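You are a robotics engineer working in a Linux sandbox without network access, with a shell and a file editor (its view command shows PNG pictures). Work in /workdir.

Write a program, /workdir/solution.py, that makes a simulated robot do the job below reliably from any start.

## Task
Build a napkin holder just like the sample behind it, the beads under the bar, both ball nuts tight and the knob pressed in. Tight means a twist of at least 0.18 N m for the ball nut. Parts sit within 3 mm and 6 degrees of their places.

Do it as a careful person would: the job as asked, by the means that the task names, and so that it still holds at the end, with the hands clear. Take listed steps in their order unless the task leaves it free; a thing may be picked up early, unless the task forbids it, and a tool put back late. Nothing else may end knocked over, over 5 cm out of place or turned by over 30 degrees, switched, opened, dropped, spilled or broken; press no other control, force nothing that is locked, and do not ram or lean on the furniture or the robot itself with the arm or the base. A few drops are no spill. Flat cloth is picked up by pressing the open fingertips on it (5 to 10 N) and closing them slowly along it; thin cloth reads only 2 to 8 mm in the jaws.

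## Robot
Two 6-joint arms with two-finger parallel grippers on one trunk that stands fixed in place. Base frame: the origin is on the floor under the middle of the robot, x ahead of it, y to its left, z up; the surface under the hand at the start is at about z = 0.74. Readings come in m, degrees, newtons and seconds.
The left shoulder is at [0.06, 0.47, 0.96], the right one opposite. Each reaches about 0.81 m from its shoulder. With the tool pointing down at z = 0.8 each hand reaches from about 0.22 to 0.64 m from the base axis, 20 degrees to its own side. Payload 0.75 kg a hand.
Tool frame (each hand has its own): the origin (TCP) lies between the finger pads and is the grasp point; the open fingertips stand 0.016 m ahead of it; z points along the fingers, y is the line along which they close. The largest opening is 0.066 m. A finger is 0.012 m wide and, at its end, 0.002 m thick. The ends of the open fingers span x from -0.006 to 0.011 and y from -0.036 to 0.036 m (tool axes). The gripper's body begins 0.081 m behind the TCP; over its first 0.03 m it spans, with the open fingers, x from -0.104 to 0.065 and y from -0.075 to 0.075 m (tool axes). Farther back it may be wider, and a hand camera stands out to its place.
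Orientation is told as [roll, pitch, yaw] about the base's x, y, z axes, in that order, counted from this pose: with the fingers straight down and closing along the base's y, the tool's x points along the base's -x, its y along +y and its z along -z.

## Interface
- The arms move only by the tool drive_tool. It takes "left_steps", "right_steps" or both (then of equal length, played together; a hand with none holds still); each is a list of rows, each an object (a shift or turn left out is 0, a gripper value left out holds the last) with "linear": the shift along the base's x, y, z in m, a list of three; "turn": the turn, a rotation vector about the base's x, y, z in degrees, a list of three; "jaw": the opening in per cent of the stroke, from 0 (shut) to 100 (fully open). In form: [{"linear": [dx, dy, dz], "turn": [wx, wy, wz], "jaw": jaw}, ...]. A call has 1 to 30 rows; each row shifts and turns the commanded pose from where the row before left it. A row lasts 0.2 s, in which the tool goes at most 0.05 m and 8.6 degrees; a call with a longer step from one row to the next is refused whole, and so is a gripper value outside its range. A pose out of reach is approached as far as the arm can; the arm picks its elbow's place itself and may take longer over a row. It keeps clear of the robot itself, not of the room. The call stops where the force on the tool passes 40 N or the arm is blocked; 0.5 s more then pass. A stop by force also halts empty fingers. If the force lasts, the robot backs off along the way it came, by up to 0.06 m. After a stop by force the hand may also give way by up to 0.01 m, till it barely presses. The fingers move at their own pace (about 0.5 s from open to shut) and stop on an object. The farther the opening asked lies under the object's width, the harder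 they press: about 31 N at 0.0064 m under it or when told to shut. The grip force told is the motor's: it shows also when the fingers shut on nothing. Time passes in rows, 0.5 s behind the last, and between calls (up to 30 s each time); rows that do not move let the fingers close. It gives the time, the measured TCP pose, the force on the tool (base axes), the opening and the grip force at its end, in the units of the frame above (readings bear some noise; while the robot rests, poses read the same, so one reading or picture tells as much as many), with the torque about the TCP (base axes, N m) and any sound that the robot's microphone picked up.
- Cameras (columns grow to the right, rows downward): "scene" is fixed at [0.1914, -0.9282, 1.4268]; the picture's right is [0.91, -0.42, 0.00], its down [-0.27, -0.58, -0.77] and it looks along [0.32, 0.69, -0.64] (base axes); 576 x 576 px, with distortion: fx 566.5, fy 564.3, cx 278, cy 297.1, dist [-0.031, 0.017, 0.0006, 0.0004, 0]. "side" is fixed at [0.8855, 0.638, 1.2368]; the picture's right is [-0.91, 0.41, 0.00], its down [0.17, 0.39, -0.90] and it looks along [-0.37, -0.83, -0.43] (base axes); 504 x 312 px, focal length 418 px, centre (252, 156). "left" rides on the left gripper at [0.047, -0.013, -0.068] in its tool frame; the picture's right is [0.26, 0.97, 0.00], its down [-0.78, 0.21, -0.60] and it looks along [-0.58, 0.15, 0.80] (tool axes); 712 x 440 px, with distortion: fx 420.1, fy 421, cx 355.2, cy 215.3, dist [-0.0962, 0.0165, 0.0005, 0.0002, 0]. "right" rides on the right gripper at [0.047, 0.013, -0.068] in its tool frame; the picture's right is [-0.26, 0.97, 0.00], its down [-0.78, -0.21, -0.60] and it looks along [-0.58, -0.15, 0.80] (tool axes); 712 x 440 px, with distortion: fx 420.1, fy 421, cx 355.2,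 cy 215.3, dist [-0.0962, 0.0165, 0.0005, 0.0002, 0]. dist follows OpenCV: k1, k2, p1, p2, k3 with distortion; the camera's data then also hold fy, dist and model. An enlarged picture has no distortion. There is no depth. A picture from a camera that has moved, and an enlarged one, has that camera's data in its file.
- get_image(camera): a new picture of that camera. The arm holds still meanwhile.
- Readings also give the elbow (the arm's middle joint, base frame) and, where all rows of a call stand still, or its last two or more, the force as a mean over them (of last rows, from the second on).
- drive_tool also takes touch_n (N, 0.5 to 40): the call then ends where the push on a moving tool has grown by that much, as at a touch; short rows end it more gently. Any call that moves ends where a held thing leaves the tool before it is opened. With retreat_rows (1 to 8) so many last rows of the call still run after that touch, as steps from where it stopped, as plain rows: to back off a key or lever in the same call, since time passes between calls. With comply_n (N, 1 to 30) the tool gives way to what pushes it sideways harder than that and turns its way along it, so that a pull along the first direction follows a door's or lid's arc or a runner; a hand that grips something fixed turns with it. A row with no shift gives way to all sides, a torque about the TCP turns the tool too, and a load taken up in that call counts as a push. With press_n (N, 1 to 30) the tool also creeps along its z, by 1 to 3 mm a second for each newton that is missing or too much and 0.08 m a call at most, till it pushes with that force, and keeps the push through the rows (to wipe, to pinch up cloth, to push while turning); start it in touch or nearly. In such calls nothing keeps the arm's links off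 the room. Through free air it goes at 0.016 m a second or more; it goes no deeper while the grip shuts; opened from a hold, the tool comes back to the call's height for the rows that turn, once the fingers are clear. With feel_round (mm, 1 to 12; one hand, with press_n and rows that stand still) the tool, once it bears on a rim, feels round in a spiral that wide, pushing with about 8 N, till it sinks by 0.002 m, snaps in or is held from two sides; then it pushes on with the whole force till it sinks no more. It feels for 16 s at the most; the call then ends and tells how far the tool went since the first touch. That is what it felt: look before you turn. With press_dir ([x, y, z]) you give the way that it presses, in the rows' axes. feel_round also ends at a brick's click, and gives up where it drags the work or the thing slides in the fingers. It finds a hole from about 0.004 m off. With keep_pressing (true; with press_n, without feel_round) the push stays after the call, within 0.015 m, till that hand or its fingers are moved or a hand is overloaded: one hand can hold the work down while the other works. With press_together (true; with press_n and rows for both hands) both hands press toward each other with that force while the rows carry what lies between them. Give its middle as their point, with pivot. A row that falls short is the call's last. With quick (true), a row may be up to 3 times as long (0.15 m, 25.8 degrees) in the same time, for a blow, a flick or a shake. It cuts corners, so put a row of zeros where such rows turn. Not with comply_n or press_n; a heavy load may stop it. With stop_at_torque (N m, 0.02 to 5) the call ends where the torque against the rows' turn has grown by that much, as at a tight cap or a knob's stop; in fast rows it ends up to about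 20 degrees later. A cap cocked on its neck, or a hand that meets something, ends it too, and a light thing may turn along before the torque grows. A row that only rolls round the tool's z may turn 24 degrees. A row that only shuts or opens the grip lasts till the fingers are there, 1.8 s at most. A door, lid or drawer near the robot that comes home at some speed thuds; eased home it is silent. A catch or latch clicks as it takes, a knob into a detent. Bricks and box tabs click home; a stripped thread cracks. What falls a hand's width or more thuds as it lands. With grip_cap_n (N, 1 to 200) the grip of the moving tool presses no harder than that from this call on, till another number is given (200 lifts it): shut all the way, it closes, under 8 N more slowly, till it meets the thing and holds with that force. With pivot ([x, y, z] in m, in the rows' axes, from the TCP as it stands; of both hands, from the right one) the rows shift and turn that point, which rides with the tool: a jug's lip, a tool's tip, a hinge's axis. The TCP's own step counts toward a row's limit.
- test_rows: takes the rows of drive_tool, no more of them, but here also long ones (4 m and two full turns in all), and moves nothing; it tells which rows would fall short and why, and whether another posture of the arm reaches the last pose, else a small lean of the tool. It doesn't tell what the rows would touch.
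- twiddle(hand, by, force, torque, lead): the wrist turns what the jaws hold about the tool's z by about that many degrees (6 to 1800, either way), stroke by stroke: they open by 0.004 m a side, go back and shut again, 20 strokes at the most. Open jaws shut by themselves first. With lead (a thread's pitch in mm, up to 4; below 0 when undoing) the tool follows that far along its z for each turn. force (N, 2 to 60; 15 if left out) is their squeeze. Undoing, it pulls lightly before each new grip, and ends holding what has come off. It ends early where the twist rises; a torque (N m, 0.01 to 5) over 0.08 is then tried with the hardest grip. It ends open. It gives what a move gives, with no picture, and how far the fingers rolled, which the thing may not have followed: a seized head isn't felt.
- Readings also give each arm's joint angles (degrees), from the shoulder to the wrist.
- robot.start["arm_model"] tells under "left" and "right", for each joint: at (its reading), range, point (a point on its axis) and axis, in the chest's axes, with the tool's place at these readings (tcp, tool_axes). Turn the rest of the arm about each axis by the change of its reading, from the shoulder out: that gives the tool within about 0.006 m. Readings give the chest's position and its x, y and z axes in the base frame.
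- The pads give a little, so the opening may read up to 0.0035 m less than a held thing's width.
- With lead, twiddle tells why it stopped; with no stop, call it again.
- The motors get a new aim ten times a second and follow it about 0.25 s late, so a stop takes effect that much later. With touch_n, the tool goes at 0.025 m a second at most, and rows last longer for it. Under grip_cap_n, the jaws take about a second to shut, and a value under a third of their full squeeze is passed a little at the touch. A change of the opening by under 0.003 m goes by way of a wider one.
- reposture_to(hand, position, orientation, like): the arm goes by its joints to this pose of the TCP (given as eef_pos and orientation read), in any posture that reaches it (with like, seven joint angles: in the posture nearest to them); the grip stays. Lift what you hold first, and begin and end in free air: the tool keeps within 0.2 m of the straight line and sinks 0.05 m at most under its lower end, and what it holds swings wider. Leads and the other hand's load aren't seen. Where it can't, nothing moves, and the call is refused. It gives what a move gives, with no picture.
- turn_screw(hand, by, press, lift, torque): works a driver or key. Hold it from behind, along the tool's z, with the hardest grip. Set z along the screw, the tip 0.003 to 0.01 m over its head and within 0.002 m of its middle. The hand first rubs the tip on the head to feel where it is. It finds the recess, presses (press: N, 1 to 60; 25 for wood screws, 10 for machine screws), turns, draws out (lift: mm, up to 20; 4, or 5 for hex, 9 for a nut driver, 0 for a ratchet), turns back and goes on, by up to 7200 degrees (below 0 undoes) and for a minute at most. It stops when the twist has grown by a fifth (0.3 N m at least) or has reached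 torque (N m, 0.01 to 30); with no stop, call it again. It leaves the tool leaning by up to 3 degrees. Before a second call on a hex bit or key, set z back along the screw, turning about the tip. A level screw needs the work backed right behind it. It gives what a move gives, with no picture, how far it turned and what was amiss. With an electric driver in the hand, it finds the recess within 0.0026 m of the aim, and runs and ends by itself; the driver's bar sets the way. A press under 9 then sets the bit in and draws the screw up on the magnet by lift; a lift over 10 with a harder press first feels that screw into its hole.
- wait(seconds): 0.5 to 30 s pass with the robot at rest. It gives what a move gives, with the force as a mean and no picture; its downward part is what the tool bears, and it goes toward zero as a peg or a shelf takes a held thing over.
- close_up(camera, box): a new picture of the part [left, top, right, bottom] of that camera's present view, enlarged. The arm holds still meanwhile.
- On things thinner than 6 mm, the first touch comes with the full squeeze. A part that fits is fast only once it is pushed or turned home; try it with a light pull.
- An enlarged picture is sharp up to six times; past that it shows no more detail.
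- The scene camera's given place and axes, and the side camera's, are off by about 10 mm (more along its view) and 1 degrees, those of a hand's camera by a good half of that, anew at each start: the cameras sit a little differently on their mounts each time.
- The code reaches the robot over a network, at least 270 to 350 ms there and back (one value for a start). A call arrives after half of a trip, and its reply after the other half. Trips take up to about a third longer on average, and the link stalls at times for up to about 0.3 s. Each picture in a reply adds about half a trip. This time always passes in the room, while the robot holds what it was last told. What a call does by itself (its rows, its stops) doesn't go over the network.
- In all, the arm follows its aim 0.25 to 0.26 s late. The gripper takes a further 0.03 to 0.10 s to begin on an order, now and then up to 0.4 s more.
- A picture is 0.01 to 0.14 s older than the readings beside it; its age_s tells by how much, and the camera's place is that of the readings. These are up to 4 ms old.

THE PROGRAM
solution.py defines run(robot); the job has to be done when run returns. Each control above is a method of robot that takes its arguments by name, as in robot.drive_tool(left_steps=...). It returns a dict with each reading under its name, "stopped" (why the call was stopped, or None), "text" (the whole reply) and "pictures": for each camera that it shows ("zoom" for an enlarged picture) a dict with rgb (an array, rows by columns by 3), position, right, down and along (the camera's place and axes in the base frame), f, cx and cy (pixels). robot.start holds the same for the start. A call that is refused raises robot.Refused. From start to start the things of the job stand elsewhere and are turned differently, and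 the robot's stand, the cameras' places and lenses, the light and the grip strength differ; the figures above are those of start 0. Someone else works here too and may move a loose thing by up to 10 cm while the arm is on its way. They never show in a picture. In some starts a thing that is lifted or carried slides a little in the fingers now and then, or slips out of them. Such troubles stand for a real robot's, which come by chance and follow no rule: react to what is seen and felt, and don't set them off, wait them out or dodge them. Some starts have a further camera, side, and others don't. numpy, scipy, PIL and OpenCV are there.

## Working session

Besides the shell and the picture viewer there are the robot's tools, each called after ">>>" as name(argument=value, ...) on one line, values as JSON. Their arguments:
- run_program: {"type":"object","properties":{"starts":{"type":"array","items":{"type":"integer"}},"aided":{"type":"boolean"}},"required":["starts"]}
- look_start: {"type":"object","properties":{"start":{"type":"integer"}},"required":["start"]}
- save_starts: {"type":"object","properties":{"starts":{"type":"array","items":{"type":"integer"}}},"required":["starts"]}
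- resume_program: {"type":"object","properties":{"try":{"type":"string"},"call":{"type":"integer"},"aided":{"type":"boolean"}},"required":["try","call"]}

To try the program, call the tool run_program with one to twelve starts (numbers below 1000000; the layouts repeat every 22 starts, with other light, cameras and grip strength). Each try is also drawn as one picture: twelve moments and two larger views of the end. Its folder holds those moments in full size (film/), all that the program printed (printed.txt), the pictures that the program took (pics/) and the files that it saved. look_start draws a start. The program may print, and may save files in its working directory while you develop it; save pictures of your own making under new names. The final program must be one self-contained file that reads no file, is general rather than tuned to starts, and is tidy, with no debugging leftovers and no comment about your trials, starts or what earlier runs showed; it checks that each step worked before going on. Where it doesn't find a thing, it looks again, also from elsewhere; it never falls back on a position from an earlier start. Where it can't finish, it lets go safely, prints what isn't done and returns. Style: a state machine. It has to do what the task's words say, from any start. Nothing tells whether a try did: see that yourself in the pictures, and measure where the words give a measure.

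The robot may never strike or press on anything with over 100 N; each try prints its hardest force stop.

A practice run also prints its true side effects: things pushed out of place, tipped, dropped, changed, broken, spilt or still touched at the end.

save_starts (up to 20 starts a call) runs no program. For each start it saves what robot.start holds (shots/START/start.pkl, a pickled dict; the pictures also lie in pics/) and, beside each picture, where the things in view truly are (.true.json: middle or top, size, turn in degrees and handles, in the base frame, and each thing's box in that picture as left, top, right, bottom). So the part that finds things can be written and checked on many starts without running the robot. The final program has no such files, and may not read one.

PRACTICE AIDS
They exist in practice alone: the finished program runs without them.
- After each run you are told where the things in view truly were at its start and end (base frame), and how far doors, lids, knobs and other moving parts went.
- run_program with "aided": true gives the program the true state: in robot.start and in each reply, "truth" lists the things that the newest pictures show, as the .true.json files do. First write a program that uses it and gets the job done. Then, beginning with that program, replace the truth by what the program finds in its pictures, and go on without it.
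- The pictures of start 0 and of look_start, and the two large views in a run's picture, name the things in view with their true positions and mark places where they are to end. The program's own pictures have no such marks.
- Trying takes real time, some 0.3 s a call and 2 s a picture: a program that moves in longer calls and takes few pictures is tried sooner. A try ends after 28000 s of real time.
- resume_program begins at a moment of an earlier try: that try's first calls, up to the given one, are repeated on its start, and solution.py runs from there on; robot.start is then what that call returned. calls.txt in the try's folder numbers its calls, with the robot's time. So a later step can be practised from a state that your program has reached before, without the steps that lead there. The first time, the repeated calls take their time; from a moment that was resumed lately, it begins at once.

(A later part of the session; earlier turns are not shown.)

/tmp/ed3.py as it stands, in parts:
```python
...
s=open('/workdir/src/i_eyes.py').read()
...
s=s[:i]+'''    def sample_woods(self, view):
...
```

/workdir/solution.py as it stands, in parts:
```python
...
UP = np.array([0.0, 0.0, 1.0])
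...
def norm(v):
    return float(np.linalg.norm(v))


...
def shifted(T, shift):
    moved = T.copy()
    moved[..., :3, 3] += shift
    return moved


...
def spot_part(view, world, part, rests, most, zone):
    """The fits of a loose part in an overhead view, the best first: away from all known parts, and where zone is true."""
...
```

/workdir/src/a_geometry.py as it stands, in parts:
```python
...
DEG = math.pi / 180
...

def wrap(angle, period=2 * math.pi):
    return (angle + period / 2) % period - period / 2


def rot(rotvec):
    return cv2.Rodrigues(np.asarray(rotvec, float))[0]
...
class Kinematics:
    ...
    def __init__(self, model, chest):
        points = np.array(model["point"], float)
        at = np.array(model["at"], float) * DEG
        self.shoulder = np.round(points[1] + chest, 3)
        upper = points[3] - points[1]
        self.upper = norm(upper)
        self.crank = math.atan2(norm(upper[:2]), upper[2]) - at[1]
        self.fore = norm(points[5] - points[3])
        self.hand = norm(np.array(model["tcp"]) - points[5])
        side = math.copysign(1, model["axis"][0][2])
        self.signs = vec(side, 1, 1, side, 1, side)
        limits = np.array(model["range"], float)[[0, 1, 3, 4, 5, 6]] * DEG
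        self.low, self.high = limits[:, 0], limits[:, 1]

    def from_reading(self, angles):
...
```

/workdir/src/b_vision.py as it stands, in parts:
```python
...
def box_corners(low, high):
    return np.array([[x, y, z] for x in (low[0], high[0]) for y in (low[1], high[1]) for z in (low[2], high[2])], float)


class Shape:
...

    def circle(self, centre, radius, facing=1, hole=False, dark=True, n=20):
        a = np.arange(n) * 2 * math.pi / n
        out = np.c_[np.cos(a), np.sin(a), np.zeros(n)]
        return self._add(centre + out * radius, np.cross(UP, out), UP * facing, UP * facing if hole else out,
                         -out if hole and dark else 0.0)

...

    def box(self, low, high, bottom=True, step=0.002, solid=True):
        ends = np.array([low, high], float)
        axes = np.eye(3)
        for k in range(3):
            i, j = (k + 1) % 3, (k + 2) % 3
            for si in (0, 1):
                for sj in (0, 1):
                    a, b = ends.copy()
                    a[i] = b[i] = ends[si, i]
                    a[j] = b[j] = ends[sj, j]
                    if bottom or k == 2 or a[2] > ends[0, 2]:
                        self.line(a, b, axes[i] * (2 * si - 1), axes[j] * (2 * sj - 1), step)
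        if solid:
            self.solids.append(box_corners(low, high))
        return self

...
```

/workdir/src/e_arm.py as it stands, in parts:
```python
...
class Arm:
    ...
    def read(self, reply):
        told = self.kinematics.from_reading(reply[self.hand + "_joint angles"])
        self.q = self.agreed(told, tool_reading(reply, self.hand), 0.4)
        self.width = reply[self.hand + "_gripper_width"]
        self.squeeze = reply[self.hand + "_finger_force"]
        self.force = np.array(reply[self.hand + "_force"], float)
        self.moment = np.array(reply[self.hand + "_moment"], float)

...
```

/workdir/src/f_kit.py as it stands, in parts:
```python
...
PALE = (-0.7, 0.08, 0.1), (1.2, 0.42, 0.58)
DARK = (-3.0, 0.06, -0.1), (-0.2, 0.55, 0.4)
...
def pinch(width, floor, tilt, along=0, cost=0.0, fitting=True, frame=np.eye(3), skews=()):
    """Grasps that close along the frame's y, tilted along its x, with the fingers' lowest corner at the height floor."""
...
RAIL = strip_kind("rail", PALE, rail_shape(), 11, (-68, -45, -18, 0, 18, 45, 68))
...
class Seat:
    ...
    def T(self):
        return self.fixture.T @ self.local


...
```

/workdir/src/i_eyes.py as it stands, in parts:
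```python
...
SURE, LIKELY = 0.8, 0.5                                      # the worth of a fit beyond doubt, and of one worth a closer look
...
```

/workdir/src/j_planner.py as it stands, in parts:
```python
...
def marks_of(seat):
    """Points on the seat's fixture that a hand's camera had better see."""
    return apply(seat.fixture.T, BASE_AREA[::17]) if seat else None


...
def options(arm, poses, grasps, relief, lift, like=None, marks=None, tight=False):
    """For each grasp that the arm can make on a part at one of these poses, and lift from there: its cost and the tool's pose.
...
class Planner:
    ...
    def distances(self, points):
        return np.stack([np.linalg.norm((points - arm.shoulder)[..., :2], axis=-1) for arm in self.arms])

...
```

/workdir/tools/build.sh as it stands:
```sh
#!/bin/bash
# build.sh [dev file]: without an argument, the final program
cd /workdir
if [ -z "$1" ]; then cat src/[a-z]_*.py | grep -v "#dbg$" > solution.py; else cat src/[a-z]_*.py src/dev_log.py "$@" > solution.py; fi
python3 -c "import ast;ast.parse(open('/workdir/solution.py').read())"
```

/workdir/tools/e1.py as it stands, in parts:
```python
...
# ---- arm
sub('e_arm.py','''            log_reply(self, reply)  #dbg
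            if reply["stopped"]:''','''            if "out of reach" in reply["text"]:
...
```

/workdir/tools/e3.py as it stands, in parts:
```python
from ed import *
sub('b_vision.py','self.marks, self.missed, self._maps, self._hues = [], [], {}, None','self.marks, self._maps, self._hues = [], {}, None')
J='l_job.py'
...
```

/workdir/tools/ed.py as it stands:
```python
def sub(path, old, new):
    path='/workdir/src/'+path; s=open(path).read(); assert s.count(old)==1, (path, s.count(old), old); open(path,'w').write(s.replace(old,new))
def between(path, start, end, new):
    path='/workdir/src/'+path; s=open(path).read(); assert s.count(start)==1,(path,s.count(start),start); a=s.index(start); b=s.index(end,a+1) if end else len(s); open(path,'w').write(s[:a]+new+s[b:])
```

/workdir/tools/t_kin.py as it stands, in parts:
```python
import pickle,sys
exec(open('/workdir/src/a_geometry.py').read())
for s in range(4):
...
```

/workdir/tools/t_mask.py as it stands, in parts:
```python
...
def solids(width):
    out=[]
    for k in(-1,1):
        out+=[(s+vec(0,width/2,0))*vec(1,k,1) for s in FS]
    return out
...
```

```bash
cd /workdir/tools; cat > /tmp/e.py <<'E'
from ed import *
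sub('a_geometry.py','''def wrap(angle, period=2 * math.pi):
    return (angle + period / 2) % period - period / 2


''','')
sub('a_geometry.py','''        limits = np.array(model["range"], float)[[0, 1, 3, 4, 5, 6]] * DEG
        self.low, self.high = limits[:, 0], limits[:, 1]
''','')
sub('b_vision.py','''facing=1, hole=False, dark=True, n=20)''','''facing=1, hole=False, n=20)''')
sub('b_vision.py','''-out if hole and dark else 0.0)''','''-out if hole else 0.0)''')
sub('b_vision.py','''step=0.002, solid=True):''','''step=0.002):''')
sub('b_vision.py','''        if solid:
            self.solids.append(box_corners(low, high))''','''        self.solids.append(box_corners(low, high))''')
sub('e_arm.py','''        self.squeeze = reply[self.hand + "_finger_force"]
''','''        self.squeeze = reply[self.hand + "_finger_force"]  #dbg
''')
E
PYTHONPATH=. python3 /tmp/e.py; cd ..; grep -n "kinematics\.\(low\|high\)\|wrap(" tools/t_mock.py tools/lib.py | head; tools/build.sh; awk 'length>132{print FILENAME":"FNR": "$0}' src/[a-l]_*.py | grep -v "#dbg"; cd tools; time python3 t_mock.py 12 2>&1 >/dev/null | tail -5
```

```text
src/b_vision.py:448:             drawn = cv2.convertScaleAbs(drawn, alpha=float(np.median((rgb[::4, ::4, 1][both] + 0.5) / (drawn[::4, ::4, 1][both] + 0.5))))
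src/f_kit.py:102:              [pinch(6, 2, tilt, along, (along / 20) ** 2 * 0.5, skews=[(0, lean) for lean in (-26, -21, -16, -11, -6, 6, 11, 16, 21, 26)])
src/g_world.py:162:         return next(([seat for seat in stage if not seat.done] for stage in self.stages if not all(seat.done for seat in stage)), [])
src/i_eyes.py:214:                 best = max(spot_part(view, self.world, part, rests, 4, zone) + [best] * bool(best), key=lambda fit: fit.worth, default=None)
src/i_eyes.py:228:                 for rough in spot_part(flat, world, part, [rest], 4, lambda at: np.linalg.norm((at - T[:3, 3])[:, :2], axis=1) < reach)[:1]:
src/i_eyes.py:243:         return np.any([np.linalg.norm((points - place)[..., :2], axis=-1) < 0.015 for other, place in self.refuted if other is kind], 0)
src/i_eyes.py:261:                     if fit and fit.worth > (SURE if sure or part.kind is RAIL else 0.72 if part.kind.tint in (PALE, DARK) else LIKELY):
src/j_planner.py:310:         shared = np.minimum(holes.max(0).min(1), self.distances(np.array([seat.T[:3, 3] for seat in world.stores[:8]])).max(0).min())
src/k_hands.py:231:             found = options(arm, shifted(spot, UP * drop) @ part.kind.alike, [grasp], relief, lift, marks=marks_of(seat), tight=True)
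12 time 1179 calls 452 cpu 12 moves 27 pulls 2 ['LOOSEN collar [ 0.57 -0.04  0.74] [0. 0. 1.] 1.94']
real	0m12.579s
user	0m12.332s
sys	0m0.371s
```

```bash
cd /workdir/tools; cat > /tmp/e.py <<'E'
from ed import *
sub('b_vision.py','''            drawn = cv2.convertScaleAbs(drawn, alpha=float(np.median((rgb[::4, ::4, 1][both] + 0.5) / (drawn[::4, ::4, 1][both] + 0.5))))''',
'''            gain = np.median((rgb[::4, ::4, 1][both] + 0.5) / (drawn[::4, ::4, 1][both] + 0.5))
            drawn = cv2.convertScaleAbs(drawn, alpha=float(gain))''')
sub('f_kit.py','''             [pinch(6, 2, tilt, along, (along / 20) ** 2 * 0.5, skews=[(0, lean) for lean in (-26, -21, -16, -11, -6, 6, 11, 16, 21, 26)])''',
'''             [pinch(6, 2, tilt, along, (along / 20) ** 2 * 0.5,
                    skews=[(0, lean) for lean in (-26, -21, -16, -11, -6, 6, 11, 16, 21, 26)])''')
sub('g_world.py','''        return next(([seat for seat in stage if not seat.done] for stage in self.stages if not all(seat.done for seat in stage)), [])''',
'''        return next(filter(None, ([seat for seat in stage if not seat.done] for stage in self.stages)), [])''')
sub('i_eyes.py','''                best = max(spot_part(view, self.world, part, rests, 4, zone) + [best] * bool(best), key=lambda fit: fit.worth, default=None)''',
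'''                fits = spot_part(view, self.world, part, rests, 4, zone) + [best] * bool(best)
                best = max(fits, key=lambda fit: fit.worth, default=None)''')
sub('i_eyes.py','''                for rough in spot_part(flat, world, part, [rest], 4, lambda at: np.linalg.norm((at - T[:3, 3])[:, :2], axis=1) < reach)[:1]:''',
'''                for rough in spot_part(flat, world, part, [rest], 4,
                                       lambda points: np.linalg.norm((points - T[:3, 3])[:, :2], axis=1) < reach)[:1]:''')
sub('i_eyes.py','''        return np.any([np.linalg.norm((points - place)[..., :2], axis=-1) < 0.015 for other, place in self.refuted if other is kind], 0)''',
'''        places = [place for other, place in self.refuted if other is kind]
        return np.any([np.linalg.norm((points - place)[..., :2], axis=-1) < 0.015 for place in places], 0)''')
sub('i_eyes.py','''                    if fit and fit.worth > (SURE if sure or part.kind is RAIL else 0.72 if part.kind.tint in (PALE, DARK) else LIKELY):''',
'''                    least = SURE if sure or part.kind is RAIL else 0.72 if part.kind.tint in (PALE, DARK) else LIKELY
                    if fit and fit.worth > least:''')
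sub('j_planner.py','''        shared = np.minimum(holes.max(0).min(1), self.distances(np.array([seat.T[:3, 3] for seat in world.stores[:8]])).max(0).min())''',
'''        sockets = self.distances(np.array([seat.T[:3, 3] for seat in world.stores[:8]]))
        shared = np.minimum(holes.max(0).min(1), sockets.max(0).min())''')
sub('k_hands.py','''            found = options(arm, shifted(spot, UP * drop) @ part.kind.alike, [grasp], relief, lift, marks=marks_of(seat), tight=True)''',
'''            poses = shifted(spot, UP * drop) @ part.kind.alike
            found = options(arm, poses, [grasp], relief, lift, marks=marks_of(seat), tight=True)''')
E
PYTHONPATH=. python3 /tmp/e.py; python3 t_mock.py 12 2>&1 >/dev/null | tail -3; python3 t_ref.py 030_start6607 | head -3; python3 t_cal.py 030_start6600; cd ..; tools/build.sh; python3 -c "
import importlib.util as u; s=u.spec_from_file_location('s','/workdir/solution.py'); m=u.module_from_spec(s); s.loader.exec_module(m); print(m.run)"; grep -n "log(\|dbg\|note_\|U6\|pickle\|open(" solution.py; rm -rf bak/src_031; cp -r src bak/src_031; cp solution.py bak/solution_031_final.py
```

```text
12 time 1179 calls 452 cpu 12 moves 27 pulls 2 ['LOOSEN collar [ 0.57 -0.04  0.74] [0. 0. 1.] 1.94']
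030 6607 730 knob old 0.54 ['0.84', '0.52'] new ['0.52', '0.48', '0.85'] True CHANGED 23 mm 177 deg
030 6607 755 knob old 0.63 ['0.97', '0.62'] new ['0.62', '0.27', '0.81'] True CHANGED 24 mm 174 deg
030 6607 778 knob old 0.53 ['0.86', '0.49'] new ['0.49', '0.37', '0.88'] True CHANGED 23 mm 176 deg
== 030_start6600
(1, 2, 3, 0) sum 30 max 5 flags 0 R [-0.35 -0.06  0.24  2.69 -2.48  0.09] L [ 0.45 -0.32 -0.18 -0.11  2.49 -1.56] [ 503.13 -180.52   14.39]
<function run at 0x7fb3c15ba520>
385:            red, green, blue = np.log(self.smooth + 4).transpose(2, 0, 1)
1623:            self.casts[camera].append(np.median(-np.diff(np.log(view.sample(pixels) + 4)), 0) - BOARD_HUES)
Traceback (most recent call last):
  File "/workdir/tools/t_ref.py", line 33, in <module>
    print(run[:3],run[9:],n,r[0],'old',todo[n][1].split()[-7 if 0 else 2+len(r[0].split())],todo[n][2].split()[2:4],'new',got,ok,'CHANGED %.0f mm %.0f deg'%(d,tilt) if d>2 or tilt>20 else '',flush=True)
    ~~~~~^^^^^^^^^^^^^^^^^^^^^^^^^^^^^^^^^^^^^^^^^^^^^^^^^^^^^^^^^^^^^^^^^^^^^^^^^^^^^^^^^^^^^^^^^^^^^^^^^^^^^^^^^^^^^^^^^^^^^^^^^^^^^^^^^^^^^^^^^^^^^^^^^^^^^^^^^^^^^^^^^^^^^^^^^^^^^^^^^^^^^^^^^^^^^^^^^
BrokenPipeError: [Errno 32] Broken pipe
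Exception ignored on flushing sys.stdout:
BrokenPipeError: [Errno 32] Broken pipe
```

>>> run_program(starts=[8801,8802,8803,8804,8806,8809,8810,8811,8813,8815,8817,8819])

```text
start 8801: the program ran to its end; ended at 1493 s after 744 calls; force stops 0; side effects: none; picture: runs/031_start8801/film.png
truly, at the start (base frame, m): holder base middle [0.372, -0.15, 0.796], turned -72.0 degrees; teal bead middle [0.295, 0.243, 0.762], turned -144.0 degrees; teal bead middle [0.278, 0.209, 0.762], turned -94.0 degrees; teal weight bar middle [0.515, -0.44, 0.762], turned -94.0 degrees; name plate middle [0.49, 0.167, 0.774], turned -94.0 degrees; dark spindle middle [0.426, 0.255, 0.786], turned -94.0 degrees; dark spindle middle [0.415, 0.088, 0.786], turned -94.0 degrees; dark spindle middle [0.353, 0.204, 0.786], turned -94.0 degrees; dark spindle middle [0.349, 0.148, 0.786], turned -94.0 degrees; pale spindle middle [0.422, 0.199, 0.786], turned -94.0 degrees; pale spindle middle [0.419, 0.143, 0.786], turned -94.0 degrees; pale spindle middle [0.356, 0.26, 0.786], turned -94.0 degrees; pale spindle middle [0.345, 0.092, 0.786], turned -94.0 degrees; top rail middle [0.6, -0.4, 0.746], turned -89.0 degrees; top rail middle [0.379, -0.448, 0.762], turned 81.0 degrees; brass collar middle [0.475, 0.28, 0.76], turned -176.0 degrees
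truly, at the end (base frame, m): holder base middle [0.361, -0.158, 0.796], turned -78.0 degrees; teal bead middle [0.343, -0.08, 0.766], turned 79.0 degrees; teal bead middle [0.378, -0.235, 0.766], turned -156.0 degrees; teal weight bar middle [0.36, -0.158, 0.778], turned -78.0 degrees; name plate middle [0.293, -0.172, 0.778], turned -78.0 degrees; dark spindle middle [0.285, -0.092, 0.79], turned -123.0 degrees; dark spindle middle [0.319, -0.249, 0.79], turned 164.0 degrees; dark spindle middle [0.402, -0.067, 0.79], turned -95.0 degrees; dark spindle middle [0.437, -0.223, 0.79], turned -62.0 degrees; pale spindle middle [0.313, -0.086, 0.79], turned -73.0 degrees; pale spindle middle [0.408, -0.229, 0.79], turned 0.0 degrees; pale spindle middle [0.374, -0.073, 0.79], turned -63.0 degrees; pale spindle middle [0.348, -0.243, 0.79], turned -152.0 degrees; top rail middle [0.378, -0.236, 0.826], turned -167.0 degrees; top rail middle [0.344, -0.079, 0.826], turned 13.0 degrees; brass collar middle [0.378, -0.236, 0.836], turned 78.0 degrees
a ball nut has withstood 0.200 N m
a ball nut has withstood 0.205 N m
The holder is built.

start 8802: the program ran to its end; ended at 1872 s after 870 calls; force stops 0; side effects: none; picture: runs/031_start8802/film.png
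truly, at the start (base frame, m): holder base middle [0.468, -0.145, 0.796], turned 71.0 degrees; teal bead middle [0.371, 0.196, 0.762], turned -86.0 degrees; teal bead middle [0.392, 0.13, 0.762], turned -69.0 degrees; teal weight bar middle [0.635, -0.401, 0.762], turned 29.0 degrees; name plate middle [0.591, 0.126, 0.774], turned -86.0 degrees; dark spindle middle [0.515, 0.206, 0.786], turned -86.0 degrees; dark spindle middle [0.526, 0.038, 0.786], turned -86.0 degrees; dark spindle middle [0.449, 0.145, 0.786], turned -86.0 degrees; dark spindle middle [0.453, 0.089, 0.786], turned -86.0 degrees; pale spindle middle [0.519, 0.15, 0.786], turned -86.0 degrees; pale spindle middle [0.522, 0.094, 0.786], turned -86.0 degrees; pale spindle middle [0.446, 0.201, 0.786], turned -86.0 degrees; pale spindle middle [0.456, 0.033, 0.786], turned -86.0 degrees; top rail middle [0.375, -0.605, 0.746], turned -163.0 degrees; top rail middle [0.457, -0.404, 0.762], turned -89.0 degrees; brass collar middle [0.607, 0.008, 0.76], turned 141.0 degrees
truly, at the end (base frame, m): holder base middle [0.408, -0.096, 0.796], turned 0.0 degrees; teal bead middle [0.328, -0.096, 0.766], turned -175.0 degrees; teal bead middle [0.487, -0.096, 0.766], turned 151.0 degrees; teal weight bar middle [0.407, -0.096, 0.778], turned -180.0 degrees; name plate middle [0.408, -0.166, 0.778], turned -180.0 degrees; dark spindle middle [0.488, -0.036, 0.79], turned 180.0 degrees; dark spindle middle [0.327, -0.156, 0.79], turned -75.0 degrees; dark spindle middle [0.487, -0.156, 0.79], turned -137.0 degrees; dark spindle middle [0.327, -0.037, 0.79], turned 126.0 degrees; pale spindle middle [0.328, -0.128, 0.79], turned 105.0 degrees; pale spindle middle [0.487, -0.065, 0.79], turned 147.0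 degrees; pale spindle middle [0.488, -0.127, 0.79], turned -63.0 degrees; pale spindle middle [0.328, -0.066, 0.79], turned -45.0 degrees; top rail middle [0.328, -0.097, 0.826], turned 90.0 degrees; top rail middle [0.488, -0.096, 0.826], turned 90.0 degrees; brass collar middle [0.607, 0.008, 0.76], turned 141.0 degrees
the pale spindle slipped out of the fingers
a rail is not where it was
Not done: collar, ball nut, ball nut, knob

start 8803: the program ran to its end; ended at 1725 s after 845 calls; force stops 0; side effects: none; picture: runs/031_start8803/film.png
truly, at the start (base frame, m): holder base middle [0.495, -0.128, 0.796], turned 0.0 degrees; teal bead middle [0.425, 0.211, 0.762], turned 100.0 degrees; teal bead middle [0.411, 0.139, 0.762], turned -91.0 degrees; teal weight bar middle [0.584, -0.45, 0.762], turned -98.0 degrees; name plate middle [0.625, 0.106, 0.774], turned -91.0 degrees; dark spindle middle [0.557, 0.192, 0.786], turned -91.0 degrees; dark spindle middle [0.553, 0.024, 0.786], turned -91.0 degrees; dark spindle middle [0.486, 0.137, 0.786], turned -91.0 degrees; dark spindle middle [0.484, 0.081, 0.786], turned -91.0 degrees; pale spindle middle [0.555, 0.136, 0.786], turned -91.0 degrees; pale spindle middle [0.554, 0.08, 0.786], turned -91.0 degrees; pale spindle middle [0.487, 0.193, 0.786], turned -91.0 degrees; pale spindle middle [0.483, 0.025, 0.786], turned -91.0 degrees; top rail middle [0.431, -0.357, 0.762], turned 82.0 degrees; top rail middle [0.325, -0.382, 0.746], turned 82.0 degrees; brass collar middle [0.552, -0.016, 0.748], turned -180.0 degrees
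truly, at the end (base frame, m): holder base middle [0.439, -0.155, 0.796], turned -16.0 degrees; teal weight bar middle [0.438, -0.155, 0.778], turned 164.0 degrees; name plate middle [0.42, -0.222, 0.778], turned -16.0 degrees; dark spindle middle [0.346, -0.191, 0.79], turned -165.0 degrees; dark spindle middle [0.532, -0.118, 0.79], turned 179.0 degrees; dark spindle middle [0.5, -0.234, 0.79], turned -1.0 degrees; pale spindle middle [0.508, -0.206, 0.79], turned -121.0 degrees; pale spindle middle [0.525, -0.146, 0.79], turned -132.0 degrees; pale spindle middle [0.37, -0.103, 0.79], turned -150.0 degrees; pale spindle middle [0.354, -0.163, 0.79], turned 119.0 degrees; top rail middle [0.516, -0.176, 0.826], turned 75.0 degrees; top rail middle [0.362, -0.133, 0.826], turned 75.0 degrees; brass collar middle [0.516, -0.176, 0.836], turned -39.0 degrees; brass collar middle [0.362, -0.133, 0.836], turned 42.0 degrees; brass knob middle [0.438, -0.155, 0.792], turned -69.0 degrees; ball nut middle [0.362, -0.133, 0.852], turned 67.0 degrees
a ball nut has withstood 0.194 N m
a ball nut has withstood 0.191 N m
The holder is built.

start 8804: the program ran to its end; ended at 1556 s after 790 calls; force stops 0; side effects: none; picture: runs/031_start8804/film.png
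truly, at the start (base frame, m): holder base middle [0.402, -0.208, 0.796], turned -70.0 degrees; teal bead middle [0.341, 0.209, 0.762], turned 22.0 degrees; teal bead middle [0.34, 0.133, 0.762], turned -90.0 degrees; teal weight bar middle [0.572, -0.477, 0.762], turned -92.0 degrees; name plate middle [0.555, 0.105, 0.774], turned -90.0 degrees; dark spindle middle [0.485, 0.189, 0.786], turned -90.0 degrees; dark spindle middle [0.485, 0.021, 0.786], turned -90.0 degrees; dark spindle middle [0.415, 0.133, 0.786], turned -90.0 degrees; dark spindle middle [0.415, 0.077, 0.786], turned -90.0 degrees; pale spindle middle [0.485, 0.133, 0.786], turned -90.0 degrees; pale spindle middle [0.485, 0.077, 0.786], turned -90.0 degrees; pale spindle middle [0.415, 0.189, 0.786], turned -90.0 degrees; pale spindle middle [0.415, 0.021, 0.786], turned -90.0 degrees; top rail middle [0.465, -0.423, 0.762], turned 120.0 degrees; top rail middle [0.349, -0.636, 0.746], turned -31.0 degrees; brass collar middle [0.255, 0.191, 0.748], turned 43.0 degrees
truly, at the end (base frame, m): holder base middle [0.396, -0.205, 0.796], turned -75.0 degrees; teal bead middle [0.376, -0.128, 0.766], turned -115.0 degrees; teal bead middle [0.416, -0.283, 0.766], turned -28.0 degrees; teal weight bar middle [0.396, -0.206, 0.778], turned -75.0 degrees; name plate middle [0.329, -0.223, 0.778], turned 105.0 degrees; dark spindle middle [0.317, -0.144, 0.79], turned -165.0 degrees; dark spindle middle [0.359, -0.298, 0.79], turned -162.0 degrees; dark spindle middle [0.433, -0.112, 0.79], turned 151.0 degrees; dark spindle middle [0.475, -0.267, 0.79], turned -1.0 degrees; pale spindle middle [0.345, -0.136, 0.79], turned 165.0 degrees; pale spindle middle [0.447, -0.274, 0.79], turned -29.0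 degrees; pale spindle middle [0.405, -0.12, 0.79], turned -45.0 degrees; pale spindle middle [0.387, -0.291, 0.79], turned -133.0 degrees; top rail middle [0.417, -0.282, 0.826], turned -164.0 degrees; top rail middle [0.375, -0.127, 0.826], turned 15.0 degrees; brass collar middle [0.417, -0.283, 0.836], turned -134.0 degrees
a collar is not where it was
a ball nut has withstood 0.207 N m
a ball nut has withstood 0.213 N m
The holder is built.

start 8806: the program ran to its end; ended at 1533 s after 760 calls; force stops 0; side effects: none; picture: runs/031_start8806/film.png
truly, at the start (base frame, m): holder base middle [0.406, -0.067, 0.796], turned 84.0 degrees; teal bead middle [0.288, 0.305, 0.762], turned -123.0 degrees; teal bead middle [0.306, 0.263, 0.762], turned -90.0 degrees; teal weight bar middle [0.476, -0.313, 0.762], turned -89.0 degrees; name plate middle [0.521, 0.235, 0.774], turned -90.0 degrees; dark spindle middle [0.451, 0.319, 0.786], turned -90.0 degrees; dark spindle middle [0.451, 0.151, 0.786], turned -90.0 degrees; dark spindle middle [0.381, 0.263, 0.786], turned -90.0 degrees; dark spindle middle [0.381, 0.207, 0.786], turned -90.0 degrees; pale spindle middle [0.451, 0.263, 0.786], turned -90.0 degrees; pale spindle middle [0.451, 0.207, 0.786], turned -90.0 degrees; pale spindle middle [0.381, 0.319, 0.786], turned -90.0 degrees; pale spindle middle [0.381, 0.151, 0.786], turned -90.0 degrees; top rail middle [0.561, -0.342, 0.755], turned -55.0 degrees; top rail middle [0.349, -0.385, 0.762], turned 74.0 degrees; brass collar middle [0.538, -0.001, 0.744], turned -146.0 degrees
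truly, at the end (base frame, m): holder base middle [0.366, -0.069, 0.796], turned 95.0 degrees; teal weight bar middle [0.365, -0.069, 0.778], turned -85.0 degrees; name plate middle [0.435, -0.062, 0.778], turned -85.0 degrees; dark spindle middle [0.313, -0.154, 0.79], turned 9.0 degrees; dark spindle middle [0.433, -0.143, 0.79], turned -40.0 degrees; dark spindle middle [0.418, 0.017, 0.79], turned -90.0 degrees; dark spindle middle [0.298, 0.005, 0.79], turned -55.0 degrees; pale spindle middle [0.403, -0.145, 0.79], turned -131.0 degrees; pale spindle middle [0.327, 0.008, 0.79], turned -100.0 degrees; pale spindle middle [0.389, 0.014, 0.79], turned -56.0 degrees; pale spindle middle [0.342, -0.152, 0.79], turned -40.0 degrees; top rail middle [0.358, 0.011, 0.826], turned 6.0 degrees; top rail middle [0.373, -0.148, 0.826], turned 5.0 degrees; brass collar middle [0.373, -0.148, 0.836], turned -157.0 degrees; brass knob middle [0.365, -0.069, 0.792], turned -68.0 degrees; ball nut middle [0.358, 0.011, 0.852], turned 49.0 degrees
a ball nut has withstood 0.215 N m
a ball nut has withstood 0.192 N m
The holder is built.

start 8809: the program ran to its end; ended at 1778 s after 879 calls; force stops 0; side effects: none; picture: runs/031_start8809/film.png
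truly, at the start (base frame, m): holder base middle [0.545, -0.062, 0.796], turned 175.0 degrees; teal bead middle [0.37, 0.256, 0.762], turned -92.0 degrees; teal bead middle [0.368, 0.2, 0.762], turned -92.0 degrees; teal weight bar middle [0.618, -0.401, 0.762], turned 100.0 degrees; name plate middle [0.581, 0.163, 0.774], turned -92.0 degrees; dark spindle middle [0.515, 0.25, 0.786], turned -92.0 degrees; dark spindle middle [0.508, 0.082, 0.786], turned -92.0 degrees; dark spindle middle [0.443, 0.197, 0.786], turned -92.0 degrees; dark spindle middle [0.44, 0.141, 0.786], turned -92.0 degrees; pale spindle middle [0.513, 0.194, 0.786], turned -92.0 degrees; pale spindle middle [0.51, 0.138, 0.786], turned -92.0 degrees; pale spindle middle [0.445, 0.253, 0.786], turned -92.0 degrees; pale spindle middle [0.438, 0.085, 0.786], turned -92.0 degrees; top rail middle [0.538, -0.513, 0.762], turned 109.0 degrees; top rail middle [0.541, -0.25, 0.758], turned -87.0 degrees; brass collar middle [0.331, 0.002, 0.744], turned 162.0 degrees
truly, at the end (base frame, m): holder base middle [0.452, -0.107, 0.796], turned 128.0 degrees; teal bead middle [0.403, -0.045, 0.766], turned 174.0 degrees; teal bead middle [0.502, -0.17, 0.766], turned -157.0 degrees; teal weight bar middle [0.452, -0.108, 0.778], turned -52.0 degrees; name plate middle [0.507, -0.065, 0.778], turned -52.0 degrees; dark spindle middle [0.45, -0.008, 0.79], turned -128.0 degrees; dark spindle middle [0.455, -0.207, 0.79], turned -160.0 degrees; dark spindle middle [0.549, -0.133, 0.79], turned -145.0 degrees; dark spindle middle [0.356, -0.082, 0.79], turned -156.0 degrees; pale spindle middle [0.526, -0.151, 0.79], turned -157.0 degrees; pale spindle middle [0.379, -0.064, 0.79], turned -126.0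 degrees; pale spindle middle [0.427, -0.025, 0.79], turned -113.0 degrees; pale spindle middle [0.477, -0.189, 0.79], turned -67.0 degrees; top rail middle [0.403, -0.045, 0.826], turned -141.0 degrees; top rail middle [0.502, -0.17, 0.826], turned -142.0 degrees; brass collar middle [0.502, -0.171, 0.836], turned 97.0 degrees
the fingers did not get down beside the dark spindle
a ball nut has withstood 0.180 N m
a ball nut has withstood 0.212 N m
The holder is built.

start 8810: the program ran to its end; ended at 1600 s after 825 calls; force stops 0; side effects: nh knob on the floor; picture: runs/031_start8810/film.png
truly, at the start (base frame, m): holder base middle [0.401, -0.228, 0.796], turned -163.0 degrees; teal bead middle [0.331, 0.127, 0.762], turned 76.0 degrees; teal bead middle [0.321, 0.066, 0.762], turned -89.0 degrees; teal weight bar middle [0.652, -0.524, 0.759], turned 29.0 degrees; name plate middle [0.536, 0.04, 0.774], turned -89.0 degrees; dark spindle middle [0.465, 0.124, 0.786], turned -89.0 degrees; dark spindle middle [0.467, -0.044, 0.786], turned -89.0 degrees; dark spindle middle [0.396, 0.067, 0.786], turned -89.0 degrees; dark spindle middle [0.396, 0.011, 0.786], turned -89.0 degrees; pale spindle middle [0.466, 0.068, 0.786], turned -89.0 degrees; pale spindle middle [0.466, 0.012, 0.786], turned -89.0 degrees; pale spindle middle [0.395, 0.123, 0.786], turned -89.0 degrees; pale spindle middle [0.397, -0.045, 0.786], turned -89.0 degrees; top rail middle [0.524, -0.528, 0.762], turned -96.0 degrees; top rail middle [0.469, -0.479, 0.762], turned 70.0 degrees; brass collar middle [0.265, 0.118, 0.744], turned -97.0 degrees
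truly, at the end (base frame, m): holder base middle [0.384, -0.242, 0.796], turned -170.0 degrees; teal bead middle [0.305, -0.256, 0.766], turned -26.0 degrees; teal bead middle [0.463, -0.228, 0.766], turned 163.0 degrees; teal weight bar middle [0.383, -0.242, 0.778], turned -170.0 degrees; name plate middle [0.373, -0.174, 0.778], turned -170.0 degrees; dark spindle middle [0.453, -0.17, 0.79], turned 160.0 degrees; dark spindle middle [0.316, -0.315, 0.79], turned -36.0 degrees; dark spindle middle [0.295, -0.197, 0.79], turned 165.0 degrees; dark spindle middle [0.474, -0.287, 0.79], turned -94.0 degrees; pale spindle middle [0.469, -0.259, 0.79], turned 145.0 degrees; pale spindle middle [0.3, -0.226, 0.79], turned -156.0 degrees; pale spindle middle [0.458, -0.198, 0.79], turned 176.0 degrees; pale spindle middle [0.311, -0.286, 0.79], turned 146.0 degrees; top rail middle [0.305, -0.256, 0.826], turned 100.0 degrees; top rail middle [0.462, -0.228, 0.826], turned 100.0 degrees; brass collar middle [0.305, -0.256, 0.836], turned 175.0 degrees
a ball nut has withstood 0.227 N m
a ball nut has withstood 0.214 N m
the knob does not go in
Not done: knob

start 8811: the program ran to its end; ended at 1838 s after 893 calls; force stops 0; side effects: none; picture: runs/031_start8811/film.png
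truly, at the start (base frame, m): holder base middle [0.541, -0.062, 0.796], turned -173.0 degrees; teal bead middle [0.369, 0.289, 0.762], turned -89.0 degrees; teal bead middle [0.38, 0.243, 0.762], turned -40.0 degrees; teal weight bar middle [0.641, -0.41, 0.761], turned 160.0 degrees; name plate middle [0.585, 0.208, 0.774], turned -89.0 degrees; dark spindle middle [0.513, 0.291, 0.786], turned -89.0 degrees; dark spindle middle [0.516, 0.123, 0.786], turned -89.0 degrees; dark spindle middle [0.444, 0.234, 0.786], turned -89.0 degrees; dark spindle middle [0.445, 0.178, 0.786], turned -89.0 degrees; pale spindle middle [0.514, 0.235, 0.786], turned -89.0 degrees; pale spindle middle [0.515, 0.179, 0.786], turned -89.0 degrees; pale spindle middle [0.443, 0.29, 0.786], turned -89.0 degrees; pale spindle middle [0.446, 0.122, 0.786], turned -89.0 degrees; top rail middle [0.531, -0.335, 0.762], turned 81.0 degrees; top rail middle [0.37, -0.031, 0.746], turned 74.0 degrees; brass collar middle [0.357, 0.115, 0.76], turned 86.0 degrees
truly, at the end (base frame, m): holder base middle [0.384, -0.119, 0.796], turned 171.0 degrees; teal bead middle [0.305, -0.107, 0.766], turned 143.0 degrees; teal bead middle [0.463, -0.131, 0.766], turned -101.0 degrees; teal weight bar middle [0.383, -0.119, 0.778], turned -9.0 degrees; name plate middle [0.394, -0.05, 0.778], turned -9.0 degrees; dark spindle middle [0.314, -0.048, 0.79], turned -114.0 degrees; dark spindle middle [0.296, -0.166, 0.79], turned -158.0 degrees; dark spindle middle [0.472, -0.071, 0.79], turned 141.0 degrees; dark spindle middle [0.454, -0.19, 0.79], turned -143.0 degrees; pale spindle middle [0.467, -0.1, 0.79], turned 156.0 degrees; pale spindle middle [0.31, -0.077, 0.79], turned -144.0 degrees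; pale spindle middle [0.458, -0.161, 0.79], turned 169.0 degrees; pale spindle middle [0.3, -0.138, 0.79], turned -157.0 degrees; top rail middle [0.304, -0.107, 0.826], turned 82.0 degrees; top rail middle [0.463, -0.13, 0.826], turned 82.0 degrees; brass collar middle [0.304, -0.107, 0.836], turned 37.0 degrees
a ball nut has withstood 0.180 N m
a ball nut has withstood 0.186 N m
The holder is built.

start 8813: the program ran to its end; ended at 1991 s after 988 calls; force stops 0; side effects: none; picture: runs/031_start8813/film.png
truly, at the start (base frame, m): holder base middle [0.556, -0.032, 0.796], turned -174.0 degrees; teal bead middle [0.414, 0.318, 0.762], turned 101.0 degrees; teal bead middle [0.405, 0.247, 0.762], turned -95.0 degrees; teal weight bar middle [0.639, -0.322, 0.762], turned -32.0 degrees; name plate middle [0.617, 0.201, 0.774], turned -95.0 degrees; dark spindle middle [0.554, 0.291, 0.786], turned -95.0 degrees; dark spindle middle [0.54, 0.123, 0.786], turned -95.0 degrees; dark spindle middle [0.48, 0.241, 0.786], turned -95.0 degrees; dark spindle middle [0.475, 0.185, 0.786], turned -95.0 degrees; pale spindle middle [0.549, 0.235, 0.786], turned -95.0 degrees; pale spindle middle [0.545, 0.179, 0.786], turned -95.0 degrees; pale spindle middle [0.484, 0.296, 0.786], turned -95.0 degrees; pale spindle middle [0.47, 0.129, 0.786], turned -95.0 degrees; top rail middle [0.473, -0.241, 0.762], turned 91.0 degrees; top rail middle [0.432, -0.462, 0.762], turned -7.0 degrees; brass collar middle [0.325, 0.123, 0.744], turned 19.0 degrees
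truly, at the end (base frame, m): holder base middle [0.408, -0.108, 0.796], turned 171.0 degrees; teal bead middle [0.486, -0.121, 0.766], turned 28.0 degrees; teal bead middle [0.329, -0.096, 0.766], turned 167.0 degrees; teal weight bar middle [0.407, -0.109, 0.778], turned 171.0 degrees; name plate middle [0.419, -0.039, 0.778], turned -9.0 degrees; dark spindle middle [0.338, -0.036, 0.79], turned -83.0 degrees; dark spindle middle [0.319, -0.154, 0.79], turned -144.0 degrees; dark spindle middle [0.496, -0.062, 0.79], turned 140.0 degrees; dark spindle middle [0.478, -0.18, 0.79], turned 158.0 degrees; pale spindle middle [0.491, -0.09, 0.79], turned -54.0 degrees; pale spindle middle [0.324, -0.126, 0.79], turned 171.0 degrees; pale spindle middle [0.334, -0.065, 0.79], turned -174.0 degrees; pale spindle middle [0.482, -0.151, 0.79], turned -155.0 degrees; top rail middle [0.487, -0.12, 0.826], turned 81.0 degrees; top rail middle [0.329, -0.095, 0.826], turned 81.0 degrees; brass collar middle [0.329, -0.095, 0.836], turned -49.0 degrees
the bar cannot be put there as it is held
a ball nut has withstood 0.192 N m
a ball nut has withstood 0.202 N m
The holder is built.

start 8815: the program ran to its end; ended at 1744 s after 861 calls; force stops 0; side effects: none; picture: runs/031_start8815/film.png
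truly, at the start (base frame, m): holder base middle [0.402, -0.067, 0.796], turned -104.0 degrees; teal bead middle [0.359, 0.279, 0.762], turned -90.0 degrees; teal bead middle [0.359, 0.223, 0.762], turned -90.0 degrees; teal weight bar middle [0.525, -0.354, 0.762], turned -92.0 degrees; name plate middle [0.574, 0.195, 0.774], turned -90.0 degrees; dark spindle middle [0.504, 0.279, 0.786], turned -90.0 degrees; dark spindle middle [0.505, 0.111, 0.786], turned -90.0 degrees; dark spindle middle [0.434, 0.223, 0.786], turned -90.0 degrees; dark spindle middle [0.434, 0.167, 0.786], turned -90.0 degrees; pale spindle middle [0.504, 0.223, 0.786], turned -90.0 degrees; pale spindle middle [0.504, 0.167, 0.786], turned -90.0 degrees; pale spindle middle [0.434, 0.279, 0.786], turned -90.0 degrees; pale spindle middle [0.435, 0.111, 0.786], turned -90.0 degrees; top rail middle [0.464, -0.271, 0.762], turned 64.0 degrees; top rail middle [0.564, -0.368, 0.762], turned -93.0 degrees; brass collar middle [0.31, 0.255, 0.748], turned 90.0 degrees
truly, at the end (base frame, m): holder base middle [0.374, -0.087, 0.796], turned -106.0 degrees; teal bead middle [0.397, -0.011, 0.766], turned -153.0 degrees; teal weight bar middle [0.373, -0.088, 0.778], turned -106.0 degrees; name plate middle [0.307, -0.067, 0.778], turned -107.0 degrees; dark spindle middle [0.409, -0.18, 0.79], turned -61.0 degrees; dark spindle middle [0.294, -0.147, 0.79], turned -151.0 degrees; dark spindle middle [0.339, 0.007, 0.79], turned -109.0 degrees; dark spindle middle [0.454, -0.027, 0.79], turned -85.0 degrees; pale spindle middle [0.426, -0.019, 0.79], turned -61.0 degrees; pale spindle middle [0.367, -0.001, 0.79], turned -92.0 degrees; pale spindle middle [0.381, -0.172, 0.79], turned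 -152.0 degrees; pale spindle middle [0.322, -0.155, 0.79], turned 28.0 degrees; top rail middle [0.396, -0.01, 0.826], turned -16.0 degrees; top rail middle [0.351, -0.164, 0.826], turned 164.0 degrees; brass collar middle [0.351, -0.164, 0.836], turned 28.0 degrees; brass knob middle [0.373, -0.088, 0.792], turned -65.0 degrees
a ball nut has withstood 0.201 N m
a ball nut has withstood 0.208 N m
The holder is built.

start 8817: the program ran to its end; ended at 1780 s after 884 calls; force stops 0; side effects: none; picture: runs/031_start8817/film.png
truly, at the start (base frame, m): holder base middle [0.47, -0.078, 0.796], turned 8.0 degrees; teal bead middle [0.324, 0.224, 0.762], turned 121.0 degrees; teal bead middle [0.338, 0.182, 0.762], turned -87.0 degrees; teal weight bar middle [0.57, -0.409, 0.762], turned 101.0 degrees; name plate middle [0.554, 0.164, 0.774], turned -87.0 degrees; dark spindle middle [0.48, 0.245, 0.786], turned -87.0 degrees; dark spindle middle [0.488, 0.077, 0.786], turned -87.0 degrees; dark spindle middle [0.413, 0.186, 0.786], turned -87.0 degrees; dark spindle middle [0.415, 0.13, 0.786], turned -87.0 degrees; pale spindle middle [0.483, 0.189, 0.786], turned -87.0 degrees; pale spindle middle [0.485, 0.133, 0.786], turned -87.0 degrees; pale spindle middle [0.41, 0.242, 0.786], turned -87.0 degrees; pale spindle middle [0.418, 0.074, 0.786], turned -87.0 degrees; top rail middle [0.332, -0.222, 0.746], turned 163.0 degrees; top rail middle [0.427, -0.376, 0.762], turned 168.0 degrees; brass collar middle [0.278, 0.055, 0.744], turned -157.0 degrees
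truly, at the end (base frame, m): holder base middle [0.358, -0.071, 0.796], turned -14.0 degrees; teal bead middle [0.435, -0.09, 0.766], turned 37.0 degrees; teal bead middle [0.281, -0.05, 0.766], turned -162.0 degrees; teal weight bar middle [0.357, -0.071, 0.778], turned 166.0 degrees; name plate middle [0.341, -0.139, 0.778], turned 166.0 degrees; dark spindle middle [0.296, 0.008, 0.79], turned -178.0 degrees; dark spindle middle [0.421, -0.148, 0.79], turned -48.0 degrees; dark spindle middle [0.45, -0.032, 0.79], turned -170.0 degrees; dark spindle middle [0.266, -0.109, 0.79], turned -163.0 degrees; pale spindle middle [0.443, -0.06, 0.79], turned 165.0 degrees; pale spindle middle [0.273, -0.081, 0.79], turned -179.0 degrees; pale spindle middle [0.288, -0.021, 0.79], turned -133.0 degrees; pale spindle middle [0.428, -0.12, 0.79], turned -75.0 degrees; top rail middle [0.28, -0.051, 0.826], turned -104.0 degrees; top rail middle [0.436, -0.091, 0.826], turned -104.0 degrees; brass collar middle [0.436, -0.091, 0.836], turned -96.0 degrees
a collar is not where it was
a ball nut has withstood 0.197 N m
a ball nut has withstood 0.186 N m
The holder is built.

start 8819: the program ran to its end; ended at 1788 s after 899 calls; force stops 0; side effects: none; picture: runs/031_start8819/film.png
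truly, at the start (base frame, m): holder base middle [0.525, -0.186, 0.796], turned 61.0 degrees; teal bead middle [0.378, 0.182, 0.762], turned -90.0 degrees; teal bead middle [0.388, 0.115, 0.762], turned -87.0 degrees; teal weight bar middle [0.571, -0.452, 0.762], turned -88.0 degrees; name plate middle [0.594, 0.099, 0.774], turned -90.0 degrees; dark spindle middle [0.523, 0.183, 0.786], turned -90.0 degrees; dark spindle middle [0.524, 0.015, 0.786], turned -90.0 degrees; dark spindle middle [0.453, 0.126, 0.786], turned -90.0 degrees; dark spindle middle [0.454, 0.07, 0.786], turned -90.0 degrees; pale spindle middle [0.523, 0.127, 0.786], turned -90.0 degrees; pale spindle middle [0.524, 0.071, 0.786], turned -90.0 degrees; pale spindle middle [0.453, 0.182, 0.786], turned -90.0 degrees; pale spindle middle [0.454, 0.014, 0.786], turned -90.0 degrees; top rail middle [0.487, -0.531, 0.762], turned -85.0 degrees; top rail middle [0.441, -0.456, 0.762], turned -88.0 degrees; brass collar middle [0.308, 0.016, 0.744], turned -74.0 degrees
truly, at the end (base frame, m): holder base middle [0.473, -0.209, 0.796], turned 86.0 degrees; teal bead middle [0.467, -0.288, 0.766], turned -116.0 degrees; teal bead middle [0.478, -0.129, 0.766], turned -119.0 degrees; teal weight bar middle [0.472, -0.21, 0.778], turned -94.0 degrees; name plate middle [0.542, -0.213, 0.778], turned -94.0 degrees; dark spindle middle [0.418, -0.125, 0.79], turned -48.0 degrees; dark spindle middle [0.527, -0.292, 0.79], turned -63.0 degrees; dark spindle middle [0.537, -0.133, 0.79], turned -64.0 degrees; dark spindle middle [0.407, -0.285, 0.79], turned 172.0 degrees; pale spindle middle [0.446, -0.127, 0.79], turned 42.0 degrees; pale spindle middle [0.437, -0.286, 0.79], turned -48.0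 degrees; pale spindle middle [0.508, -0.131, 0.79], turned -139.0 degrees; pale spindle middle [0.498, -0.29, 0.79], turned -138.0 degrees; top rail middle [0.478, -0.129, 0.826], turned -4.0 degrees; top rail middle [0.468, -0.288, 0.826], turned -4.0 degrees; brass collar middle [0.468, -0.288, 0.836], turned -52.0 degrees
the fingers did not get down beside the dark spindle
a ball nut has withstood 0.205 N m
a ball nut has withstood 0.219 N m
The holder is built.
```

```bash
cd /workdir; ls runs/031_start8802 runs/031_start8802/film; tail -n 130 runs/031_start8810/calls.txt | cut -c1-170 | awk 'NR%1==0' | tail -n 130 | cut -c1-120
```

```text
runs/031_start8802:
calls.txt
film
film.png
pics
printed.txt
solution.py

runs/031_start8802/film:
00_0s.png
01_54s.png
02_103s.png
03_184s.png
04_295s.png
05_464s.png
06_705s.png
07_856s.png
08_1059s.png
09_1286s.png
10_1595s.png
11_1872s.png
696 1369.8 s drive_tool
697 1371.8 s drive_tool
698 1372.9 s drive_tool
699 1373.3 s get_image
700 1375.2 s drive_tool
701 1383.8 s drive_tool
702 1385.0 s drive_tool
703 1388.8 s drive_tool
704 1389.2 s get_image
705 1391.2 s drive_tool
706 1393.8 s drive_tool
707 1395.7 s drive_tool
708 1396.7 s drive_tool
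709 1397.0 s get_image
710 1398.5 s drive_tool
711 1399.5 s drive_tool
712 1400.7 s drive_tool
713 1402.0 s drive_tool
714 1403.2 s drive_tool
715 1404.5 s drive_tool
716 1405.7 s drive_tool
717 1406.9 s drive_tool
718 1408.4 s drive_tool
719 1409.4 s drive_tool
720 1410.7 s drive_tool
721 1411.7 s drive_tool
722 1413.6 s drive_tool
723 1413.9 s get_image
724 1415.4 s drive_tool
725 1422.3 s drive_tool
726 1422.6 s get_image
727 1424.7 s drive_tool
728 1427.2 s drive_tool
729 1429.6 s drive_tool
730 1431.5 s drive_tool
731 1432.7 s drive_tool
732 1434.6 s drive_tool
733 1437.9 s drive_tool
734 1438.2 s get_image
735 1440.2 s drive_tool
736 1440.6 s get_image
737 1443.3 s drive_tool
738 1445.7 s drive_tool
739 1448.2 s drive_tool
740 1449.8 s drive_tool
741 1451.2 s drive_tool
742 1453.1 s drive_tool
743 1453.5 s get_image
744 1456.2 s drive_tool
745 1458.0 s drive_tool
746 1459.4 s drive_tool
747 1461.3 s drive_tool
748 1461.6 s get_image
749 1464.3 s drive_tool
750 1466.8 s drive_tool
751 1468.6 s drive_tool
752 1470.0 s drive_tool
753 1471.9 s drive_tool
754 1472.2 s get_image
755 1474.9 s drive_tool
756 1477.4 s drive_tool
757 1479.2 s drive_tool
758 1480.5 s drive_tool
759 1481.9 s drive_tool
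760 1483.7 s drive_tool
761 1484.1 s get_image
762 1486.8 s drive_tool
763 1489.3 s drive_tool
764 1491.0 s drive_tool
765 1492.2 s drive_tool
766 1493.7 s drive_tool
767 1495.5 s drive_tool
768 1495.8 s get_image
769 1498.5 s drive_tool
770 1500.4 s drive_tool
771 1501.7 s drive_tool
772 1503.1 s drive_tool
773 1504.9 s drive_tool
774 1505.3 s get_image
775 1508.0 s drive_tool
776 1509.8 s drive_tool
777 1511.0 s drive_tool
778 1512.5 s drive_tool
779 1514.3 s drive_tool
780 1514.7 s get_image
781 1517.4 s drive_tool
782 1519.8 s drive_tool
783 1521.7 s drive_tool
784 1522.9 s drive_tool
785 1524.3 s drive_tool
786 1526.2 s drive_tool
787 1526.6 s get_image
788 1529.3 s drive_tool
789 1531.8 s drive_tool
790 1534.2 s drive_tool
791 1536.0 s drive_tool
792 1537.2 s drive_tool
793 1538.7 s drive_tool
794 1540.5 s drive_tool
795 1540.9 s get_image
796 1543.6 s drive_tool
797 1546.0 s drive_tool
798 1547.8 s drive_tool
799 1549.1 s drive_tool
800 1550.5 s drive_tool
801 1552.4 s drive_tool
802 1552.7 s get_image
803 1555.4 s drive_tool
804 1557.8 s drive_tool
805 1560.3 s drive_tool
806 1562.7 s drive_tool
807 1565.2 s drive_tool
808 1567.0 s drive_tool
809 1568.2 s drive_tool
810 1569.5 s drive_tool
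811 1570.9 s drive_tool
812 1572.8 s drive_tool
813 1573.1 s get_image
814 1575.8 s drive_tool
815 1578.2 s drive_tool
816 1579.8 s drive_tool
817 1581.1 s drive_tool
818 1582.5 s drive_tool
819 1585.8 s drive_tool
820 1586.1 s get_image
821 1590.9 s drive_tool
822 1592.1 s drive_tool
823 1593.1 s drive_tool
824 1594.7 s drive_tool
825 1599.8 s drive_tool
```

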